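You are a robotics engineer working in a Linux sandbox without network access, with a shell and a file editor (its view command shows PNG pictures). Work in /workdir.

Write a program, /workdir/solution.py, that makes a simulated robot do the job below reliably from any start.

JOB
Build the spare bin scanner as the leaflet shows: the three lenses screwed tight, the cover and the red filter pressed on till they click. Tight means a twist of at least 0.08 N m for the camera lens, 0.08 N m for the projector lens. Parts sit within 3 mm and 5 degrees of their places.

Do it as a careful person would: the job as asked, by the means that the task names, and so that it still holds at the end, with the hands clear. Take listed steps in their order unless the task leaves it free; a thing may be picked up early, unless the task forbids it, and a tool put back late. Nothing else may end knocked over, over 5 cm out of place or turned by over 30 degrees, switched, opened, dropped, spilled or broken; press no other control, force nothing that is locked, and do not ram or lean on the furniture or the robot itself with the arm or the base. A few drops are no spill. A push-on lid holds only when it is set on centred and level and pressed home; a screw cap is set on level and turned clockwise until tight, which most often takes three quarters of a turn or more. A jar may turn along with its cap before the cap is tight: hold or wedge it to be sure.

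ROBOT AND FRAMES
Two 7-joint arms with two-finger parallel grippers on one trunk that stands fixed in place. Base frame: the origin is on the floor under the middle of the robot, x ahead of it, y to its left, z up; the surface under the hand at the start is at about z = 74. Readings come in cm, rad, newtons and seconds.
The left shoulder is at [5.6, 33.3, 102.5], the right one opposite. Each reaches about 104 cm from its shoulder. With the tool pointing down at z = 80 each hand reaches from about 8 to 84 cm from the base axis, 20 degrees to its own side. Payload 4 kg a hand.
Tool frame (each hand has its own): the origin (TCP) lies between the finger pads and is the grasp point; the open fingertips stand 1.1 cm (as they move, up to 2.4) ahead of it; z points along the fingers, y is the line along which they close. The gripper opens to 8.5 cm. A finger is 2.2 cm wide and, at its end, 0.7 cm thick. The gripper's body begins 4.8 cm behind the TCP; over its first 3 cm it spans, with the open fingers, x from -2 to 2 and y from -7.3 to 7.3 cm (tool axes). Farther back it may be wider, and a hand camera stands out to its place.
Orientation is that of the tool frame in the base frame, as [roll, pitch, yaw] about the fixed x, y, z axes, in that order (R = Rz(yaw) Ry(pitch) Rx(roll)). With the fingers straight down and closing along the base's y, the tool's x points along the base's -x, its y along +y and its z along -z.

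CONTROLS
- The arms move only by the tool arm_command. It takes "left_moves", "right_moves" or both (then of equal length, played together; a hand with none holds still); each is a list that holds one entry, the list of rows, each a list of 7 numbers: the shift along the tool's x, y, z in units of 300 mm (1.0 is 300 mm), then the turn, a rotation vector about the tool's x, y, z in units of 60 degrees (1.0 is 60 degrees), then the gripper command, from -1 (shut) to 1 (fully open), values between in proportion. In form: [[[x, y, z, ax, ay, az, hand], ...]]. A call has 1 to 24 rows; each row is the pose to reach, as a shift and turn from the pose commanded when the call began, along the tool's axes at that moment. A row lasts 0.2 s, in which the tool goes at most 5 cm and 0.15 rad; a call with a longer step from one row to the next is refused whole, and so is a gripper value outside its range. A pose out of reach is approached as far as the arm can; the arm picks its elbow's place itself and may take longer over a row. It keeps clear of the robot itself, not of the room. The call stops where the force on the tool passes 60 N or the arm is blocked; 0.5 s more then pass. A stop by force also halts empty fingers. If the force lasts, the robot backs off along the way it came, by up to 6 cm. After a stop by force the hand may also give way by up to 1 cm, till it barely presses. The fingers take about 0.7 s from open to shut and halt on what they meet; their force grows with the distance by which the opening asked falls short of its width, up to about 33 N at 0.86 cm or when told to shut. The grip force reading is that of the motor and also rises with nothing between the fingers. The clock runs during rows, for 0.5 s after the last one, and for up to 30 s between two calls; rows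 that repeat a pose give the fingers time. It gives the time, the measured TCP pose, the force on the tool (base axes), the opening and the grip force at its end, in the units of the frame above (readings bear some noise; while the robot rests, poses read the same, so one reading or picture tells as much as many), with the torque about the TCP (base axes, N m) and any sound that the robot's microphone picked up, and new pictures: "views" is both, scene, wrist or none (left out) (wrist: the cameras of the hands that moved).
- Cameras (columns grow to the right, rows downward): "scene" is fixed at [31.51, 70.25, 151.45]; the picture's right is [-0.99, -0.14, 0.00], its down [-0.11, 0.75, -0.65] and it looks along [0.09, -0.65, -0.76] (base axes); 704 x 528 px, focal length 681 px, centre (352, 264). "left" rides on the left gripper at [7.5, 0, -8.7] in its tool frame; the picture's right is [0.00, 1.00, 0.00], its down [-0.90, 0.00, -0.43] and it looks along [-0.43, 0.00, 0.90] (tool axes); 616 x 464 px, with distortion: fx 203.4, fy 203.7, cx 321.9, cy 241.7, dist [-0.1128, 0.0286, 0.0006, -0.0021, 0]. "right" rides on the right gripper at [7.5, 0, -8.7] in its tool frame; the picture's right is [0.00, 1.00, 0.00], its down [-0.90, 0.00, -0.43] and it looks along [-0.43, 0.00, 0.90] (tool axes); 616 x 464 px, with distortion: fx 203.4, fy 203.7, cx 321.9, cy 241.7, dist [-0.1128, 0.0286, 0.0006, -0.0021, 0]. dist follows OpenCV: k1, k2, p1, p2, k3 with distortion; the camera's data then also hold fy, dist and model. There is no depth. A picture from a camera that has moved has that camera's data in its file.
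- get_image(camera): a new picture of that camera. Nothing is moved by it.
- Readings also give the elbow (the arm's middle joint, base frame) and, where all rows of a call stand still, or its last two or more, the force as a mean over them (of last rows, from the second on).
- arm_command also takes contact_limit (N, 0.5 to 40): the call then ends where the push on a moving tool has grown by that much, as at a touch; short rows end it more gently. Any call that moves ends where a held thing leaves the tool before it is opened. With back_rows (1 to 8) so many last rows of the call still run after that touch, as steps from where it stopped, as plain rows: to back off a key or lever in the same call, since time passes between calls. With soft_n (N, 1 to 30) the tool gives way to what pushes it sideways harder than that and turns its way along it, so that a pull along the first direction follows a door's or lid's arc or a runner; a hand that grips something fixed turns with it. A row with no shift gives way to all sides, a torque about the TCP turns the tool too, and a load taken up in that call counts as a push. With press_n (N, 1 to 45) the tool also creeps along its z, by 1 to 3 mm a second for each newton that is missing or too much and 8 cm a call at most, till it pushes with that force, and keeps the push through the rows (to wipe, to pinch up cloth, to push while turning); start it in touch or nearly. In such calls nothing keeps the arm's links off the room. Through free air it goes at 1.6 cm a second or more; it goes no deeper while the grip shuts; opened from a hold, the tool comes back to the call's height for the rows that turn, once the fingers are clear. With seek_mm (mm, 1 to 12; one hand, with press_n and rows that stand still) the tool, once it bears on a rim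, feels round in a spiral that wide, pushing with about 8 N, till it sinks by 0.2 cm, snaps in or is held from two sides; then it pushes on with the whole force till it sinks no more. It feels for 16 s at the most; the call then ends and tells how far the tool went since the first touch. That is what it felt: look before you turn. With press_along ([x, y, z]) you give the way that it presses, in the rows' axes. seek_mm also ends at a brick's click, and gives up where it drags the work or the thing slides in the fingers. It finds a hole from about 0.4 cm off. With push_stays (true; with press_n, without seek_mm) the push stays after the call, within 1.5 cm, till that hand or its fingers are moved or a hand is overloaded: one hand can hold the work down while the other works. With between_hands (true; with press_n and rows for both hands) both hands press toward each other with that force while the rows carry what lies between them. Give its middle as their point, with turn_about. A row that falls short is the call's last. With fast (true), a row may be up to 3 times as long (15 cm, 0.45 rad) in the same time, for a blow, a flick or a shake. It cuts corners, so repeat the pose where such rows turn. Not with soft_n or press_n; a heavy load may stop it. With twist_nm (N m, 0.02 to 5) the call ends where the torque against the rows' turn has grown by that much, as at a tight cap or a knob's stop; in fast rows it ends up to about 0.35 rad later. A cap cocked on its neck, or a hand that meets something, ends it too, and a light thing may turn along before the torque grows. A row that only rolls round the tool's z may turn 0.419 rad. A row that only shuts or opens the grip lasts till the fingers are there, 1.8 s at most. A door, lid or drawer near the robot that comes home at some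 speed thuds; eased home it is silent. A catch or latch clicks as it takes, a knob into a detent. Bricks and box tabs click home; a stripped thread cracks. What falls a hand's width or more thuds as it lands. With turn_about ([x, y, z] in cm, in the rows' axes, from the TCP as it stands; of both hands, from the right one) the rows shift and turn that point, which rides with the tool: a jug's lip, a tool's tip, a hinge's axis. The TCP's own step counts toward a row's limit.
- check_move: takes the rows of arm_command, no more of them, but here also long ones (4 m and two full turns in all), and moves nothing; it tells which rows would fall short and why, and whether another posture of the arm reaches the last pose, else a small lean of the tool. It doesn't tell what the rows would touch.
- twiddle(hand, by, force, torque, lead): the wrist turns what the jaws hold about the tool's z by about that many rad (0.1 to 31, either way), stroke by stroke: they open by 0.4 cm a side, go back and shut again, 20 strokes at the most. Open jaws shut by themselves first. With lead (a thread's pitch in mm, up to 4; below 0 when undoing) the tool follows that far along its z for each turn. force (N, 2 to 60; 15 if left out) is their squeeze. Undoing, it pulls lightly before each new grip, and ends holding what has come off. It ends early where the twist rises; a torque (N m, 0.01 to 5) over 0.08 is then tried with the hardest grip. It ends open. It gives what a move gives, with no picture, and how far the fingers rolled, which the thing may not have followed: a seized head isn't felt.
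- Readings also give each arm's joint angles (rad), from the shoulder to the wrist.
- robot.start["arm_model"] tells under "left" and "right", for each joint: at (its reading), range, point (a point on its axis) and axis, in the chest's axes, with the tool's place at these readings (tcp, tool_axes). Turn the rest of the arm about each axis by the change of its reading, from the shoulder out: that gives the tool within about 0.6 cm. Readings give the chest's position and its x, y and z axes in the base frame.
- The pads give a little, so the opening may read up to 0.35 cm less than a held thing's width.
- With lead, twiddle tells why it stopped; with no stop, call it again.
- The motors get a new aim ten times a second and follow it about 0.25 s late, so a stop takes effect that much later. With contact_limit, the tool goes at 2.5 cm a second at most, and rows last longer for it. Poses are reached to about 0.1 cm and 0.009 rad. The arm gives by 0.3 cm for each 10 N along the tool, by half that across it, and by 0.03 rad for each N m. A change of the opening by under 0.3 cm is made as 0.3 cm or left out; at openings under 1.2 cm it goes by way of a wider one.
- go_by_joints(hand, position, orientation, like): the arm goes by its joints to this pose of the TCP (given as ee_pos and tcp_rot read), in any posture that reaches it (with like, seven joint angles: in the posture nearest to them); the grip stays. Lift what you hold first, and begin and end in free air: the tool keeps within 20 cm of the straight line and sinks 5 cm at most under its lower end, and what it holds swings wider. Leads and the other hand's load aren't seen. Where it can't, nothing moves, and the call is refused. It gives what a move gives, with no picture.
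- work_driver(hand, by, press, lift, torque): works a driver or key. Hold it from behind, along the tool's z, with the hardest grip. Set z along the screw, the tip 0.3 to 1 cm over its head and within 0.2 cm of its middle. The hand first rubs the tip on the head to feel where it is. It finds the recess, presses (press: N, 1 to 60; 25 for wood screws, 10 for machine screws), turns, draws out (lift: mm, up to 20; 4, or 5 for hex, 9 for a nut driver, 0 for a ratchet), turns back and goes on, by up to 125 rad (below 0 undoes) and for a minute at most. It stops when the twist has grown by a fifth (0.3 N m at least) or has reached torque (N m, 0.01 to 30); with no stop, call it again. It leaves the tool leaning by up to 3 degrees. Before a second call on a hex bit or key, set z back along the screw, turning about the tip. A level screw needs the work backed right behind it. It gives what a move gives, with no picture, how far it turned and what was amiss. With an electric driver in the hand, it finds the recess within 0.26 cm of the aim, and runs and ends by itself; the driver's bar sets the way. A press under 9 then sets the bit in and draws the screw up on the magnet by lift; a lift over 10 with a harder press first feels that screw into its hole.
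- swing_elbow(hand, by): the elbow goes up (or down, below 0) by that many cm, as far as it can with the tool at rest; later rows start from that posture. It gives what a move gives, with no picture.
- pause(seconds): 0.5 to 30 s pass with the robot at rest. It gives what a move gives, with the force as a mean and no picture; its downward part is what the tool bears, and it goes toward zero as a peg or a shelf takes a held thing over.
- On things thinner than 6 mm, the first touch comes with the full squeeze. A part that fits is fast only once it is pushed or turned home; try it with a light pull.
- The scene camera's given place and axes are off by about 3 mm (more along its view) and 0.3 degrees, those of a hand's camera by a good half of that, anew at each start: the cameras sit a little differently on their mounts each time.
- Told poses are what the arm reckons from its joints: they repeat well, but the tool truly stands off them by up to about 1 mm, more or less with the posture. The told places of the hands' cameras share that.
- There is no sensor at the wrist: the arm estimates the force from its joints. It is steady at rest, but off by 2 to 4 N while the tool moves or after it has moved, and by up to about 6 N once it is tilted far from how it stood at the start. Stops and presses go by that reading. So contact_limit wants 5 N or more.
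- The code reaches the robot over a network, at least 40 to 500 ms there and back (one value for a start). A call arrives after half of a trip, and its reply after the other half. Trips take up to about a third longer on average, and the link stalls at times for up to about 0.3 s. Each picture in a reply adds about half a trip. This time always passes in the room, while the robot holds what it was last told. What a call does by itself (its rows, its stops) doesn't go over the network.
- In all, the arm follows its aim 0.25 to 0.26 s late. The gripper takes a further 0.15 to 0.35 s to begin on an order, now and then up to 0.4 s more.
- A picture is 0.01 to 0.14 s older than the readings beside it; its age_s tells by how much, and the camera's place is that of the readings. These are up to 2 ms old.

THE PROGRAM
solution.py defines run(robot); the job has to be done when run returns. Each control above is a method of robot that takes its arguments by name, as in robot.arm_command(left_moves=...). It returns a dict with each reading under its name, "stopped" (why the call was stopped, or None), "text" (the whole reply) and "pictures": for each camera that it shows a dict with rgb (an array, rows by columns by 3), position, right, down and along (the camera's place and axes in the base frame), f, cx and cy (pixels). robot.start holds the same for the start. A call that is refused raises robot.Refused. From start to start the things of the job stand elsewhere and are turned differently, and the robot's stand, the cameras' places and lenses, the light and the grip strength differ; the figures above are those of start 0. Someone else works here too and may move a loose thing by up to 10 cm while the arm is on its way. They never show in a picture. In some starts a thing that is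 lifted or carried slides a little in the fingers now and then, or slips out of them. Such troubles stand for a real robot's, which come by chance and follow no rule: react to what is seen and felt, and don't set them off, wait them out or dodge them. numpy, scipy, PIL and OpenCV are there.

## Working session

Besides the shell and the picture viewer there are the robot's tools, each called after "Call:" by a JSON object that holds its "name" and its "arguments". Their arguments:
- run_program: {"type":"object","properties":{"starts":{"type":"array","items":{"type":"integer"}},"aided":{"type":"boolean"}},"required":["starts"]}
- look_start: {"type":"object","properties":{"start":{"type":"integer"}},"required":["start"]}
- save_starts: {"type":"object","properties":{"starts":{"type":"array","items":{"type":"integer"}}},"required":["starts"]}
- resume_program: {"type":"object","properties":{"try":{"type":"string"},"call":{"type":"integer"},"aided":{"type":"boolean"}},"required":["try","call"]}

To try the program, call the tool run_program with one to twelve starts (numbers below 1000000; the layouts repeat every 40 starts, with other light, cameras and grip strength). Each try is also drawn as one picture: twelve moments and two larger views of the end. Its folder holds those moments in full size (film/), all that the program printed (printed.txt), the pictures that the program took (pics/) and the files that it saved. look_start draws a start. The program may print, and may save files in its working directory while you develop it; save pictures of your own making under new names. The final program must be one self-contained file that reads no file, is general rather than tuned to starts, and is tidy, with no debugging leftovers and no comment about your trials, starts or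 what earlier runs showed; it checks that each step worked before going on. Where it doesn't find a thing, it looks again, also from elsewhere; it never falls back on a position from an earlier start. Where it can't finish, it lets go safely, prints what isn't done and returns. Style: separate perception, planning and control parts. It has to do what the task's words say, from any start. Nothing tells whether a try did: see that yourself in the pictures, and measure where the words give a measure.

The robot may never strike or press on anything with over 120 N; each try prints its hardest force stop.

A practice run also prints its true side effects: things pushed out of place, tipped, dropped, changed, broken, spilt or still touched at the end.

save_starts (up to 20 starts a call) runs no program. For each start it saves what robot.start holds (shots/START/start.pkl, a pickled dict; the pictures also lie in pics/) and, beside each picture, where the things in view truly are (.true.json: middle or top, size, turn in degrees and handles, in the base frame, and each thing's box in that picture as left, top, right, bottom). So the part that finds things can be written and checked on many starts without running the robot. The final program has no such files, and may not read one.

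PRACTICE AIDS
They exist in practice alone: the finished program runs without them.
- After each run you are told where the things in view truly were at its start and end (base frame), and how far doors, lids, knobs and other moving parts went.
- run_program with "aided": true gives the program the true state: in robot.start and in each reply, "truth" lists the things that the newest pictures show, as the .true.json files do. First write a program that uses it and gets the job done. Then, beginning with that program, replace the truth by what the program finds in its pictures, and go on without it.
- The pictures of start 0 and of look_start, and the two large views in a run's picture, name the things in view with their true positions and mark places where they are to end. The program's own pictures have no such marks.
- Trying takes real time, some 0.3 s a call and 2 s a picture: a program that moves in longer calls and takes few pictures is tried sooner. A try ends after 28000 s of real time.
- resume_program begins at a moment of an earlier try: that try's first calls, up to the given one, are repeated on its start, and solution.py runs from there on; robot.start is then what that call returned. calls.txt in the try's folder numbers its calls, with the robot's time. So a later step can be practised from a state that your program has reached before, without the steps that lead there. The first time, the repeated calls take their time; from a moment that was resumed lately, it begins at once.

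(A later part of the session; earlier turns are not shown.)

Call:
{"name": "run_program", "arguments": {"starts": [41,53,64,65,66,67,70,71,73,74,75,10], "aided": true}}

```text
start 41: the program ran to its end; ended at 1058 s after 275 calls; force stops 0; side effects: none; picture: runs/017_start41/film.png
truly, at the start (base frame, cm): scanner chassis middle [54.3, -7.0, 76.1], turned -90.0 degrees; camera module middle [54.7, 25.5, 76.4], turned 47.0 degrees; camera module middle [66.8, -14.7, 76.8], turned -158.0 degrees; projector module middle [64.8, 25.0, 76.6], turned -76.0 degrees; heat sink middle [44.8, 11.4, 76.4], turned 17.0 degrees; green circuit card middle [56.8, 20.2, 76.5], turned -90.0 degrees; blue circuit card middle [46.8, 20.2, 76.5], turned -90.0 degrees; scanner cover middle [40.3, -7.0, 76.5], turned -90.0 degrees; camera lens middle [66.1, -28.6, 76.6], turned 136.0 degrees; camera lens middle [31.0, -21.9, 75.5], turned -94.0 degrees; projector lens middle [39.8, -32.8, 76.9], turned 83.0 degrees; lens filter middle [65.1, -34.5, 75.6], turned -113.0 degrees; scanner kit board middle [50.8, -7.0, 75.0], turned -90.0 degrees; orange t-shirt middle [67.5, 40.2, 78.8], its own corners (two of the hem, then the upper outer ends) [[68.3, 30.8, 74.8], [65.6, 41.3, 74.6], [80.5, 32.2, 75.6], [61.6, 33.3, 74.5]], the middle of its top edge [70.8, 51.3, 74.8], 12% lying open; shirt basket middle [69.8, 41.0, 77.5], turned -90.0 degrees; scanner leaflet middle [82.7, -0.1, 87.3], turned -82.0 degrees
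truly, at the end (base frame, cm): scanner chassis middle [54.3, -6.9, 76.1], turned -90.0 degrees; projector module middle [54.4, -4.4, 77.8], turned -90.0 degrees; scanner cover middle [54.3, -6.9, 78.1], turned -90.0 degrees; camera lens middle [54.4, 4.1, 80.9], turned -163.0 degrees; camera lens middle [54.3, -17.9, 80.9], turned -18.0 degrees; projector lens middle [54.4, -4.4, 81.2], turned 101.0 degrees; lens filter middle [54.4, -4.4, 83.2], turned -84.0 degrees; orange t-shirt middle [67.5, 40.2, 78.8], its own corners (two of the hem, then the upper outer ends) [[68.3, 30.8, 74.8], [65.6, 41.3, 74.6], [80.5, 32.2, 75.6], [61.6, 33.3, 74.5]], the middle of its top edge [70.8, 51.3, 74.8], 12% lying open; folded orange t-shirt middle [69.2, -56.9, 76.9], turned -89.0 degrees; shirt basket middle [69.8, 41.0, 77.5], turned -90.0 degrees; folded orange t-shirt middle [70.9, -56.4, 74.9], turned -91.0 degrees
[275] The scanner is built.
[275] wall 1778 s, in calls 1548 s, calls 276, began 6501

start 53: the program ran to its end; ended at 822 s after 209 calls; force stops 0; side effects: none; picture: runs/017_start53/film.png
truly, at the start (base frame, cm): scanner chassis middle [47.8, -4.5, 76.1], turned -89.0 degrees; camera module middle [51.6, 16.1, 76.8], turned -112.0 degrees; camera module middle [58.1, 7.9, 76.8], turned -160.0 degrees; projector module middle [29.5, 23.3, 76.8], turned 34.0 degrees; heat sink middle [31.3, 9.8, 76.4], turned -114.0 degrees; green circuit card middle [49.7, 22.8, 76.5], turned -89.0 degrees; blue circuit card middle [39.7, 22.6, 76.5], turned -89.0 degrees; scanner cover middle [34.6, -8.2, 76.5], turned 70.0 degrees; camera lens middle [57.3, -15.1, 76.6], turned -19.0 degrees; camera lens middle [60.5, -22.5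, 76.6], turned 66.0 degrees; projector lens middle [52.5, -31.2, 76.9], turned -169.0 degrees; lens filter middle [28.9, -33.6, 75.6], turned 10.0 degrees; orange t-shirt middle [62.5, 40.2, 78.8], its own corners (two of the hem, then the upper outer ends) [[63.4, 30.8, 74.8], [60.7, 41.2, 74.6], [75.5, 32.2, 75.6], [56.6, 33.3, 74.5]], the middle of its top edge [65.8, 51.3, 74.8], 12% lying open; shirt basket middle [64.8, 41.0, 77.5], turned -90.0 degrees; scanner kit board middle [44.3, -4.5, 75.0], turned -89.0 degrees; scanner leaflet middle [77.2, -3.9, 87.3], turned -93.0 degrees
truly, at the end (base frame, cm): scanner chassis middle [47.7, -4.4, 76.1], turned -89.0 degrees; camera module middle [47.5, 6.5, 77.8], turned -88.0 degrees; camera module middle [47.9, -15.5, 77.8], turned -179.0 degrees; projector module middle [47.7, -1.9, 77.8], turned 92.0 degrees; heat sink middle [47.8, -7.4, 77.4], turned -89.0 degrees; green circuit card middle [47.6, 2.8, 77.5], turned -89.0 degrees; blue circuit card middle [47.8, -11.2, 77.5], turned -89.0 degrees; scanner cover middle [47.7, -4.4, 78.1], turned -89.0 degrees; camera lens middle [47.5, 6.5, 80.9], turned 43.0 degrees; camera lens middle [47.9, -15.5, 80.9], turned 95.0 degrees; projector lens middle [47.7, -1.9, 81.2], turned -99.0 degrees; lens filter middle [47.7, -1.9, 83.2], turned 72.0 degrees; orange t-shirt middle [62.5, 40.2, 78.8], its own corners (two of the hem, then the upper outer ends) [[63.4, 30.8, 74.8], [60.7, 41.2, 74.6], [75.5, 32.2, 75.6], [56.6, 33.3, 74.5]], the middle of its top edge [65.8, 51.3, 74.8], 12% lying open; folded orange t-shirt middle [64.2, -56.9, 76.9], turned -89.0 degrees; shirt basket middle [64.8, 41.0, 77.5], turned -90.0 degrees; folded orange t-shirt middle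 [65.9, -56.4, 74.9], turned -91.0 degrees
[209] The scanner is built.
[209] wall 1392 s, in calls 1201 s, calls 210, began 6501

start 64: the program ran to its end; ended at 836 s after 215 calls; force stops 0; side effects: none; picture: runs/017_start64/film.png
truly, at the start (base frame, cm): scanner chassis middle [49.1, -4.8, 76.1], turned -91.0 degrees; camera module middle [35.1, 15.5, 76.8], turned 82.0 degrees; camera module middle [34.8, 22.6, 76.8], turned 60.0 degrees; projector module middle [47.4, 17.9, 76.8], turned 175.0 degrees; heat sink middle [58.8, 8.3, 76.4], turned 163.0 degrees; green circuit card middle [52.2, 22.3, 76.5], turned -91.0 degrees; blue circuit card middle [42.2, 22.6, 76.5], turned -91.0 degrees; scanner cover middle [33.2, -3.6, 76.5], turned -83.0 degrees; camera lens middle [60.0, -19.5, 76.6], turned 91.0 degrees; camera lens middle [54.6, -23.2, 76.6], turned -20.0 degrees; projector lens middle [43.4, -29.4, 76.9], turned 51.0 degrees; lens filter middle [35.8, -23.6, 75.6], turned 49.0 degrees; orange t-shirt middle [62.5, 40.2, 78.8], its own corners (two of the hem, then the upper outer ends) [[63.3, 30.8, 74.8], [60.6, 41.2, 74.6], [75.5, 32.2, 75.6], [56.6, 33.3, 74.5]], the middle of its top edge [65.8, 51.3, 74.8], 12% lying open; scanner kit board middle [45.6, -4.7, 75.0], turned -91.0 degrees; scanner leaflet middle [78.9, -13.9, 87.3], turned -89.0 degrees; shirt basket middle [64.8, 41.0, 77.5], turned -90.0 degrees
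truly, at the end (base frame, cm): scanner chassis middle [49.2, -4.8, 76.1], turned -91.0 degrees; camera module middle [49.4, 6.2, 77.8], turned 90.0 degrees; camera module middle [48.9, -15.8, 77.8], turned 0.0 degrees; projector module middle [49.2, -2.3, 77.8], turned 89.0 degrees; heat sink middle [49.0, -7.8, 77.4], turned 89.0 degrees; blue circuit card middle [49.0, -11.6, 77.5], turned -91.0 degrees; scanner cover middle [49.2, -4.8, 78.1], turned -91.0 degrees; camera lens middle [49.4, 6.2, 80.9], turned 158.0 degrees; camera lens middle [48.9, -15.8, 80.9], turned 1.0 degrees; lens filter middle [49.2, -2.3, 83.2], turned 76.0 degrees; orange t-shirt middle [62.5, 40.2, 78.8], its own corners (two of the hem, then the upper outer ends) [[63.3, 30.8, 74.8], [60.6, 41.2, 74.6], [75.5, 32.2, 75.6], [56.6, 33.3, 74.5]], the middle of its top edge [65.8, 51.3, 74.8], 12% lying open; folded orange t-shirt middle [64.2, -56.9, 76.9], turned -89.0 degrees; shirt basket middle [64.8, 41.0, 77.5], turned -90.0 degrees; folded orange t-shirt middle [65.9, -56.4, 74.9], turned -91.0 degrees
[215] The scanner is built.
[215] wall 1438 s, in calls 1243 s, calls 216, began 6501

start 65: the program ran to its end; ended at 993 s after 280 calls; force stops 0; side effects: none; picture: runs/017_start65/film.png
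truly, at the start (base frame, cm): scanner chassis middle [48.7, -3.1, 76.1], turned -116.0 degrees; camera module middle [53.5, 31.0, 75.4], turned 94.0 degrees; camera module middle [39.5, 31.1, 75.8], turned 73.0 degrees; projector module middle [31.0, 23.7, 76.8], turned -114.0 degrees; heat sink middle [51.5, 17.6, 76.4], turned 23.0 degrees; green circuit card middle [46.8, 25.2, 76.5], turned -90.0 degrees; blue circuit card middle [36.8, 25.2, 76.5], turned -90.0 degrees; scanner cover middle [30.3, -2.0, 76.5], turned -90.0 degrees; camera lens middle [40.3, -29.0, 76.6], turned -149.0 degrees; camera lens middle [44.8, -23.0, 76.6], turned -90.0 degrees; projector lens middle [49.4, -28.2, 76.9], turned -124.0 degrees; lens filter middle [28.9, -26.6, 75.6], turned -134.0 degrees; scanner kit board middle [40.8, -2.0, 75.0], turned -90.0 degrees; scanner leaflet middle [71.8, 2.2, 87.3], turned -93.0 degrees; orange t-shirt middle [57.5, 45.2, 78.8], its own corners (two of the hem, then the upper outer ends) [[58.3, 35.8, 74.8], [55.6, 46.3, 74.6], [70.5, 37.2, 75.6], [51.6, 38.3, 74.5]], the middle of its top edge [60.8, 56.3, 74.8], 12% lying open; shirt basket middle [59.8, 46.0, 77.5], turned -90.0 degrees
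truly, at the end (base frame, cm): scanner chassis middle [48.7, -3.1, 76.1], turned -116.0 degrees; scanner cover middle [48.7, -3.1, 78.1], turned -116.0 degrees; camera lens middle [43.9, -13.0, 80.9], turned -140.0 degrees; camera lens middle [53.6, 6.8, 80.9], turned -55.0 degrees; projector lens middle [49.9, -0.9, 81.2], turned -110.0 degrees; lens filter middle [49.9, -0.9, 83.2], turned -103.0 degrees; orange t-shirt middle [57.5, 45.2, 78.8], its own corners (two of the hem, then the upper outer ends) [[58.3, 35.8, 74.8], [55.6, 46.3, 74.6], [70.5, 37.2, 75.6], [51.6, 38.3, 74.5]], the middle of its top edge [60.8, 56.3, 74.8], 12% lying open; folded orange t-shirt middle [59.2, -51.9, 76.9], turned -89.0 degrees; shirt basket middle [59.8, 46.0, 77.5], turned -90.0 degrees; folded orange t-shirt middle [60.9, -51.4, 74.9], turned -91.0 degrees
[280] The scanner is built.
[280] wall 1641 s, in calls 1423 s, calls 281, began 6589

start 66: the program ran to its end; ended at 1048 s after 273 calls; force stops 0; side effects: none; picture: runs/017_start66/film.png
truly, at the start (base frame, cm): scanner chassis middle [49.1, -6.6, 76.1], turned -89.0 degrees; camera module middle [41.4, 10.2, 76.8], turned 130.0 degrees; camera module middle [57.2, 24.0, 76.8], turned -46.0 degrees; projector module middle [27.6, -12.2, 76.4], turned 103.0 degrees; heat sink middle [27.7, -2.4, 76.0], turned 142.0 degrees; green circuit card middle [51.3, 20.6, 76.5], turned -89.0 degrees; blue circuit card middle [41.3, 20.5, 76.5], turned -89.0 degrees; scanner cover middle [35.1, -6.8, 76.5], turned -89.0 degrees; camera lens middle [57.6, 2.4, 76.6], turned -95.0 degrees; camera lens middle [41.0, -19.1, 76.6], turned 94.0 degrees; projector lens middle [30.1, -34.6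, 76.9], turned 86.0 degrees; lens filter middle [28.5, -23.1, 75.3], turned -177.0 degrees; folded orange t-shirt middle [64.2, -56.9, 76.9], turned -89.0 degrees; folded orange t-shirt middle [65.9, -56.4, 74.9], turned -91.0 degrees; scanner kit board middle [45.6, -6.7, 75.0], turned -89.0 degrees; scanner leaflet middle [79.4, -3.0, 87.3], turned -77.0 degrees
truly, at the end (base frame, cm): scanner chassis middle [49.2, -6.6, 76.1], turned -89.0 degrees; camera module middle [49.1, 4.4, 77.8], turned -179.0 degrees; camera module middle [49.3, -17.7, 77.8], turned -89.0 degrees; projector module middle [49.1, -4.1, 77.8], turned 91.0 degrees; scanner cover middle [49.2, -6.6, 78.1], turned -89.0 degrees; camera lens middle [49.1, 4.4, 80.9], turned -101.0 degrees; camera lens middle [49.3, -17.7, 80.9], turned 125.0 degrees; projector lens middle [49.1, -4.1, 81.2], turned 156.0 degrees; lens filter middle [49.1, -4.1, 83.2], turned 104.0 degrees; orange t-shirt middle [62.5, 40.2, 78.8], its own corners (two of the hem, then the upper outer ends) [[63.3, 30.8, 74.8], [60.6, 41.2, 74.6], [75.5, 32.2, 75.6], [56.6, 33.3, 74.5]], the middle of its top edge [65.8, 51.3, 74.8], 12% lying open; folded orange t-shirt middle [64.2, -56.9, 76.9], turned -89.0 degrees; shirt basket middle [64.8, 41.0, 77.5], turned -90.0 degrees; folded orange t-shirt middle [65.9, -56.4, 74.9], turned -91.0 degrees
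[65] Setback: the camera module is no longer where it was.
[273] The scanner is built.
[273] wall 1675 s, in calls 1430 s, calls 274, began 6543

start 67: the program ran to its end; ended at 926 s after 244 calls; force stops 0; side effects: none; picture: runs/017_start67/film.png
truly, at the start (base frame, cm): scanner chassis middle [49.3, -5.2, 76.1], turned -88.0 degrees; camera module middle [34.2, 22.5, 76.8], turned -61.0 degrees; camera module middle [41.9, -16.6, 76.8], turned -23.0 degrees; projector module middle [55.7, 14.4, 76.8], turned -56.0 degrees; heat sink middle [27.6, 16.9, 76.1], turned 115.0 degrees; green circuit card middle [50.9, 22.1, 76.5], turned -88.0 degrees; blue circuit card middle [40.9, 21.8, 76.5], turned -88.0 degrees; scanner cover middle [35.3, -5.6, 76.5], turned -88.0 degrees; camera lens middle [62.5, -33.2, 76.6], turned 79.0 degrees; camera lens middle [56.9, -31.4, 76.6], turned -32.0 degrees; projector lens middle [58.4, -20.0, 76.9], turned 47.0 degrees; lens filter middle [28.9, -24.4, 75.3], turned 103.0 degrees; scanner kit board middle [45.8, -5.3, 75.0], turned -88.0 degrees; scanner leaflet middle [75.1, -2.4, 87.3], turned -91.0 degrees; orange t-shirt middle [62.5, 40.2, 78.8], its own corners (two of the hem, then the upper outer ends) [[63.4, 30.8, 74.8], [60.7, 41.2, 74.6], [75.5, 32.2, 75.6], [56.6, 33.3, 74.5]], the middle of its top edge [65.8, 51.3, 74.8], 12% lying open
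truly, at the end (base frame, cm): scanner chassis middle [49.3, -5.2, 76.1], turned -88.0 degrees; camera module middle [49.0, 5.8, 77.8], turned -87.0 degrees; projector module middle [49.3, -2.6, 77.8], turned -88.0 degrees; heat sink middle [49.4, -8.1, 77.4], turned 92.0 degrees; green circuit card middle [49.1, 2.0, 77.5], turned -88.0 degrees; scanner cover middle [49.3, -5.2, 78.1], turned -88.0 degrees; lens filter middle [49.3, -2.6, 83.2], turned 47.0 degrees; orange t-shirt middle [62.5, 40.2, 78.8], its own corners (two of the hem, then the upper outer ends) [[63.4, 30.8, 74.8], [60.7, 41.2, 74.6], [75.5, 32.2, 75.6], [56.6, 33.3, 74.5]], the middle of its top edge [65.8, 51.3, 74.8], 12% lying open; folded orange t-shirt middle [64.2, -56.9, 76.9], turned -89.0 degrees; shirt basket middle [64.8, 41.0, 77.5], turned -90.0 degrees; folded orange t-shirt middle [65.9, -56.4, 74.9], turned -91.0 degrees
[244] The scanner is built.
[244] wall 1504 s, in calls 1290 s, calls 245, began 6590

start 70: the program ran to its end; ended at 985 s after 251 calls; force stops 0; side effects: none; picture: runs/017_start70/film.png
truly, at the start (base frame, cm): scanner chassis middle [49.3, -7.0, 76.1], turned -90.0 degrees; camera module middle [45.7, 23.3, 76.8], turned 2.0 degrees; camera module middle [59.8, -5.2, 76.8], turned 96.0 degrees; projector module middle [30.4, 22.4, 76.8], turned -137.0 degrees; heat sink middle [59.4, 22.5, 76.4], turned -105.0 degrees; green circuit card middle [51.8, 20.2, 76.5], turned -90.0 degrees; blue circuit card middle [41.8, 20.2, 76.5], turned -90.0 degrees; scanner cover middle [35.3, -7.0, 76.5], turned -90.0 degrees; camera lens middle [50.3, -34.7, 76.6], turned 71.0 degrees; camera lens middle [32.3, -24.9,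 76.6], turned 139.0 degrees; projector lens middle [44.8, -33.7, 76.9], turned 121.0 degrees; lens filter middle [28.1, -2.1, 75.2], turned 96.0 degrees; scanner kit board middle [45.8, -7.0, 75.0], turned -90.0 degrees; scanner leaflet middle [74.1, -9.1, 87.3], turned -91.0 degrees; orange t-shirt middle [62.5, 40.2, 78.8], its own corners (two of the hem, then the upper outer ends) [[63.4, 30.8, 74.8], [60.7, 41.2, 74.6], [75.5, 32.2, 75.6], [56.6, 33.3, 74.5]], the middle of its top edge [65.8, 51.3, 74.8], 12% lying open; shirt basket middle [64.8, 41.0, 77.5], turned -90.0 degrees
truly, at the end (base frame, cm): scanner chassis middle [49.3, -7.0, 76.1], turned -90.0 degrees; camera module middle [49.3, -18.0, 77.8], turned 0.0 degrees; camera module middle [49.3, 4.0, 77.8], turned 90.0 degrees; projector module middle [49.3, -4.5, 77.8], turned -89.0 degrees; heat sink middle [49.3, -9.9, 77.4], turned -90.0 degrees; green circuit card middle [49.3, 0.2, 77.5], turned -90.0 degrees; blue circuit card middle [49.3, -13.8, 77.5], turned -90.0 degrees; scanner cover middle [49.3, -7.0, 78.1], turned -90.0 degrees; camera lens middle [49.3, -18.0, 80.9], turned 143.0 degrees; camera lens middle [49.3, 4.0, 80.9], turned -122.0 degrees; projector lens middle [49.3, -4.5, 81.2], turned 155.0 degrees; lens filter middle [49.3, -4.5, 83.2], turned 3.0 degrees; orange t-shirt middle [62.5, 40.2, 78.8], its own corners (two of the hem, then the upper outer ends) [[63.4, 30.8, 74.8], [60.7, 41.2, 74.6], [75.5, 32.2, 75.6], [56.6, 33.3, 74.5]], the middle of its top edge [65.8, 51.3, 74.8], 12% lying open; folded orange t-shirt middle [64.2, -56.9, 76.9], turned -89.0 degrees; shirt basket middle [64.8, 41.0, 77.5], turned -90.0 degrees; folded orange t-shirt middle [65.9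, -56.4, 74.9], turned -91.0 degrees
[70] Setback: the camera module slipped out of the fingers.
[122] Setback: the heat sink is not home in its seat.
[251] The scanner is built.
[251] wall 1599 s, in calls 1368 s, calls 252, began 6595

start 71: the program ran to its end; ended at 907 s after 241 calls; force stops 0; side effects: none; picture: runs/017_start71/film.png
truly, at the start (base frame, cm): scanner chassis middle [53.9, -1.1, 76.1], turned -91.0 degrees; camera module middle [40.3, 20.0, 76.8], turned 38.0 degrees; camera module middle [57.0, 22.8, 76.8], turned -17.0 degrees; projector module middle [64.2, 28.1, 76.8], turned -119.0 degrees; heat sink middle [57.2, 31.8, 75.2], turned -91.0 degrees; green circuit card middle [56.6, 26.1, 76.5], turned -91.0 degrees; blue circuit card middle [46.6, 26.2, 76.5], turned -91.0 degrees; scanner cover middle [39.9, -0.9, 76.5], turned -91.0 degrees; camera lens middle [63.6, 3.2, 76.6], turned 4.0 degrees; camera lens middle [39.5, -27.3, 76.6], turned -158.0 degrees; projector lens middle [47.0, -26.9, 76.9], turned -78.0 degrees; lens filter middle [40.6, -18.9, 75.6], turned 163.0 degrees; scanner kit board middle [50.4, -1.0, 75.0], turned -91.0 degrees; orange t-shirt middle [67.5, 45.2, 78.8], its own corners (two of the hem, then the upper outer ends) [[68.3, 35.8, 74.8], [65.6, 46.3, 74.6], [80.5, 37.2, 75.6], [61.6, 38.3, 74.5]], the middle of its top edge [70.8, 56.3, 74.8], 12% lying open; shirt basket middle [69.8, 46.0, 77.5], turned -90.0 degrees
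truly, at the end (base frame, cm): scanner chassis middle [53.9, -1.1, 76.1], turned -91.0 degrees; camera module middle [54.0, 9.9, 77.8], turned 1.0 degrees; projector module middle [53.9, 1.4, 77.8], turned -90.0 degrees; scanner cover middle [53.9, -1.1, 78.1], turned -91.0 degrees; camera lens middle [54.0, 9.9, 80.9], turned 4.0 degrees; camera lens middle [53.7, -12.1, 80.9], turned -143.0 degrees; projector lens middle [53.9, 1.4, 81.2], turned -14.0 degrees; lens filter middle [53.9, 1.4, 83.2], turned 162.0 degrees; orange t-shirt middle [67.5, 45.2, 78.8], its own corners (two of the hem, then the upper outer ends) [[68.3, 35.8, 74.8], [65.6, 46.3, 74.6], [80.5, 37.2, 75.6], [61.6, 38.3, 74.5]], the middle of its top edge [70.8, 56.3, 74.8], 12% lying open; folded orange t-shirt middle [69.2, -51.9, 76.9], turned -89.0 degrees; shirt basket middle [69.8, 46.0, 77.5], turned -90.0 degrees; folded orange t-shirt middle [70.9, -51.4, 74.9], turned -91.0 degrees
[33] Setback: the green card is no longer where it was.
[241] The scanner is built.
[241] wall 1523 s, in calls 1280 s, calls 242, began 6556

start 73: the program ran to its end; ended at 909 s after 230 calls; force stops 0; side effects: none; picture: runs/017_start73/film.png
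truly, at the start (base frame, cm): scanner chassis middle [47.5, -3.5, 76.1], turned -119.0 degrees; camera module middle [26.9, 22.6, 76.8], turned 162.0 degrees; camera module middle [46.5, 14.9, 76.8], turned -91.0 degrees; projector module middle [46.0, 30.6, 76.4], turned -96.0 degrees; heat sink middle [24.7, 16.0, 76.4], turned 21.0 degrees; green circuit card middle [46.8, 25.2, 76.5], turned -90.0 degrees; blue circuit card middle [36.8, 25.2, 76.5], turned -90.0 degrees; scanner cover middle [30.3, -2.0, 76.5], turned -90.0 degrees; camera lens middle [56.6, -23.1, 76.6], turned 126.0 degrees; camera lens middle [51.2, -29.1, 76.6], turned -25.0 degrees; projector lens middle [40.8, -27.1, 76.9], turned 127.0 degrees; lens filter middle [25.9, -23.5, 75.6], turned 10.0 degrees; orange t-shirt middle [57.5, 45.2, 78.8], its own corners (two of the hem, then the upper outer ends) [[58.4, 35.8, 74.8], [55.7, 46.2, 74.6], [70.5, 37.2, 75.6], [51.6, 38.3, 74.5]], the middle of its top edge [60.8, 56.3, 74.8], 12% lying open; scanner kit board middle [40.8, -2.0, 75.0], turned -90.0 degrees; shirt basket middle [59.8, 46.0, 77.5], turned -90.0 degrees; scanner leaflet middle [71.8, -6.7, 87.3], turned -94.0 degrees
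truly, at the end (base frame, cm): scanner chassis middle [47.5, -3.5, 76.1], turned -119.0 degrees; scanner cover middle [47.5, -3.5, 78.1], turned -119.0 degrees; camera lens middle [52.9, 6.1, 80.9], turned 157.0 degrees; camera lens middle [42.1, -13.1, 80.9], turned 117.0 degrees; projector lens middle [48.7, -1.3, 81.2], turned 162.0 degrees; lens filter middle [48.7, -1.3, 83.2], turned 32.0 degrees; orange t-shirt middle [57.5, 45.2, 78.8], its own corners (two of the hem, then the upper outer ends) [[58.4, 35.8, 74.8], [55.7, 46.2, 74.6], [70.5, 37.2, 75.6], [51.6, 38.3, 74.5]], the middle of its top edge [60.8, 56.3, 74.8], 12% lying open; folded orange t-shirt middle [59.2, -51.9, 76.9], turned -89.0 degrees; shirt basket middle [59.8, 46.0, 77.5], turned -90.0 degrees; folded orange t-shirt middle [60.9, -51.4, 74.9], turned -91.0 degrees
[230] The scanner is built.
[230] wall 1521 s, in calls 1272 s, calls 231, began 6540

start 74: the program ran to its end; ended at 941 s after 231 calls; force stops 0; side effects: none; picture: runs/017_start74/film.png
truly, at the start (base frame, cm): scanner chassis middle [49.3, -7.0, 76.1], turned -90.0 degrees; camera module middle [47.5, 26.7, 76.2], turned 62.0 degrees; camera module middle [41.7, -7.8, 76.8], turned -176.0 degrees; projector module middle [38.8, 15.0, 76.8], turned 101.0 degrees; heat sink middle [57.9, 20.6, 76.4], turned 128.0 degrees; green circuit card middle [51.8, 20.2, 76.5], turned -90.0 degrees; blue circuit card middle [41.8, 20.2, 76.5], turned -90.0 degrees; scanner cover middle [35.3, -7.0, 76.5], turned -90.0 degrees; camera lens middle [59.3, -10.8, 76.6], turned 90.0 degrees; camera lens middle [54.2, -25.3, 76.6], turned -22.0 degrees; projector lens middle [61.4, -3.9,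 76.9], turned -121.0 degrees; lens filter middle [31.0, -28.0, 75.6], turned -120.0 degrees; orange t-shirt middle [62.5, 40.2, 78.8], its own corners (two of the hem, then the upper outer ends) [[63.3, 30.8, 74.8], [60.6, 41.3, 74.6], [75.5, 32.2, 75.6], [56.6, 33.3, 74.5]], the middle of its top edge [65.8, 51.3, 74.8], 12% lying open; scanner kit board middle [45.8, -7.0, 75.0], turned -90.0 degrees; shirt basket middle [64.8, 41.0, 77.5], turned -90.0 degrees
truly, at the end (base frame, cm): scanner chassis middle [49.4, -7.0, 76.1], turned -90.0 degrees; scanner cover middle [49.4, -7.0, 78.1], turned -90.0 degrees; camera lens middle [49.4, 4.0, 80.9], turned -124.0 degrees; camera lens middle [49.4, -18.0, 80.9], turned -17.0 degrees; projector lens middle [49.4, -4.5, 81.2], turned -102.0 degrees; lens filter middle [49.4, -4.5, 83.2], turned -106.0 degrees; orange t-shirt middle [62.5, 40.2, 78.8], its own corners (two of the hem, then the upper outer ends) [[63.3, 30.8, 74.8], [60.6, 41.3, 74.6], [75.5, 32.2, 75.6], [56.6, 33.3, 74.5]], the middle of its top edge [65.8, 51.3, 74.8], 12% lying open; folded orange t-shirt middle [64.2, -56.9, 76.9], turned -89.0 degrees; shirt basket middle [64.8, 41.0, 77.5], turned -90.0 degrees; folded orange t-shirt middle [65.9, -56.4, 74.9], turned -91.0 degrees
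[231] The scanner is built.
[231] wall 1557 s, in calls 1305 s, calls 232, began 6542

start 75: the program ran to its end; ended at 1042 s after 268 calls; force stops 0; side effects: none; picture: runs/017_start75/film.png
truly, at the start (base frame, cm): scanner chassis middle [40.3, -6.4, 76.1], turned 90.0 degrees; camera module middle [53.8, 24.1, 76.8], turned 175.0 degrees; camera module middle [35.1, 27.9, 75.4], turned 71.0 degrees; projector module middle [48.5, 12.0, 76.8], turned -145.0 degrees; heat sink middle [25.4, 22.5, 76.4], turned -60.0 degrees; green circuit card middle [45.0, 21.0, 76.5], turned -89.0 degrees; blue circuit card middle [35.0, 20.8, 76.5], turned -89.0 degrees; scanner cover middle [28.9, -6.5, 76.5], turned -89.0 degrees; camera lens middle [49.8, -1.3, 76.6], turned 72.0 degrees; camera lens middle [52.6, -17.8, 76.6], turned 27.0 degrees; projector lens middle [27.7, -36.3, 76.9], turned -61.0 degrees; lens filter middle [59.1, -33.3, 74.6], turned 22.0 degrees; scanner kit board middle [39.4, -6.3, 75.0], turned -89.0 degrees; scanner leaflet middle [73.5, -2.4, 87.3], turned -84.0 degrees; orange t-shirt middle [57.5, 40.2, 78.8], its own corners (two of the hem, then the upper outer ends) [[58.3, 30.8, 74.8], [55.6, 41.2, 74.6], [70.5, 32.2, 75.6], [51.6, 33.3, 74.5]], the middle of its top edge [60.8, 51.3, 74.8], 12% lying open; folded orange t-shirt middle [59.2, -56.9, 76.9], turned -89.0 degrees
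truly, at the end (base frame, cm): scanner chassis middle [40.3, -6.4, 76.1], turned 90.0 degrees; camera module middle [40.3, 4.6, 77.8], turned -179.0 degrees; projector module middle [40.3, -8.9, 77.8], turned -89.0 degrees; heat sink middle [40.3, -3.5, 77.4], turned -90.0 degrees; green circuit card middle [40.2, -13.6, 77.5], turned -90.0 degrees; scanner cover middle [40.3, -6.4, 78.1], turned 90.0 degrees; camera lens middle [40.3, 4.6, 80.9], turned 113.0 degrees; camera lens middle [40.3, -17.4, 80.9], turned 44.0 degrees; projector lens middle [40.3, -8.9, 81.2], turned 97.0 degrees; lens filter middle [40.3, -8.9, 83.2], turned 52.0 degrees; orange t-shirt middle [57.5, 40.2, 78.8], its own corners (two of the hem, then the upper outer ends) [[58.3, 30.8, 74.8], [55.6, 41.2, 74.6], [70.5, 32.2, 75.6], [51.6, 33.3, 74.5]], the middle of its top edge [60.8, 51.3, 74.8], 12% lying open; folded orange t-shirt middle [59.2, -56.9, 76.9], turned -89.0 degrees; shirt basket middle [59.8, 41.0, 77.5], turned -90.0 degrees; folded orange t-shirt middle [60.9, -56.4, 74.9], turned -91.0 degrees
[68] Setback: the camera module is not between the fingers as it should be.
[89] Setback: the camera module is no longer where it was.
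[268] The scanner is built.
[268] wall 1682 s, in calls 1448 s, calls 269, began 6590

start 10: the program ran to its end; ended at 923 s after 245 calls; force stops 0; side effects: none; picture: runs/017_start10/film.png
truly, at the start (base frame, cm): scanner chassis middle [51.0, -2.4, 76.1], turned -89.0 degrees; camera module middle [27.0, 26.6, 76.8], turned 152.0 degrees; camera module middle [42.6, 4.6, 76.8], turned -41.0 degrees; projector module middle [51.6, 20.0, 76.8], turned -63.0 degrees; heat sink middle [51.6, 28.2, 76.4], turned 22.0 degrees; green circuit card middle [46.3, 27.3, 76.5], turned -90.0 degrees; blue circuit card middle [36.3, 27.4, 76.5], turned -90.0 degrees; scanner cover middle [28.7, 5.5, 76.5], turned 106.0 degrees; camera lens middle [25.6, -21.8, 76.6], turned 173.0 degrees; camera lens middle [58.1, -23.6, 75.8], turned -42.0 degrees; projector lens middle [31.5, -18.5, 76.9], turned -19.0 degrees; lens filter middle [36.1, -12.2, 75.6], turned 175.0 degrees; orange t-shirt middle [57.5, 45.2, 78.8], its own corners (two of the hem, then the upper outer ends) [[58.3, 35.8, 74.8], [55.6, 46.2, 74.6], [70.5, 37.2, 75.6], [51.6, 38.3, 74.5]], the middle of its top edge [60.8, 56.3, 74.8], 12% lying open; scanner kit board middle [40.1, 0.1, 75.0], turned -90.0 degrees; shirt basket middle [59.8, 46.0, 77.5], turned -90.0 degrees; scanner leaflet middle [74.0, -4.1, 87.3], turned -82.0 degrees
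truly, at the end (base frame, cm): scanner chassis middle [51.0, -2.4, 76.1], turned -90.0 degrees; camera module middle [51.1, -13.4, 77.8], turned 92.0 degrees; camera module middle [50.9, 8.6, 77.8], turned 2.0 degrees; scanner cover middle [51.0, -2.4, 78.1], turned -90.0 degrees; camera lens middle [50.9, 8.6, 80.9], turned -154.0 degrees; camera lens middle [51.1, -13.4, 80.9], turned 32.0 degrees; projector lens middle [51.0, 0.1, 81.2], turned -16.0 degrees; lens filter middle [51.0, 0.1, 83.2], turned 165.0 degrees; folded orange t-shirt middle [59.2, -51.9, 76.9], turned -89.0 degrees; shirt basket middle [59.8, 46.0, 77.5], turned -90.0 degrees; folded orange t-shirt middle [60.9, -51.4, 74.9], turned -91.0 degrees
[245] The scanner is built.
[245] wall 1556 s, in calls 1367 s, calls 246, began 6499
```

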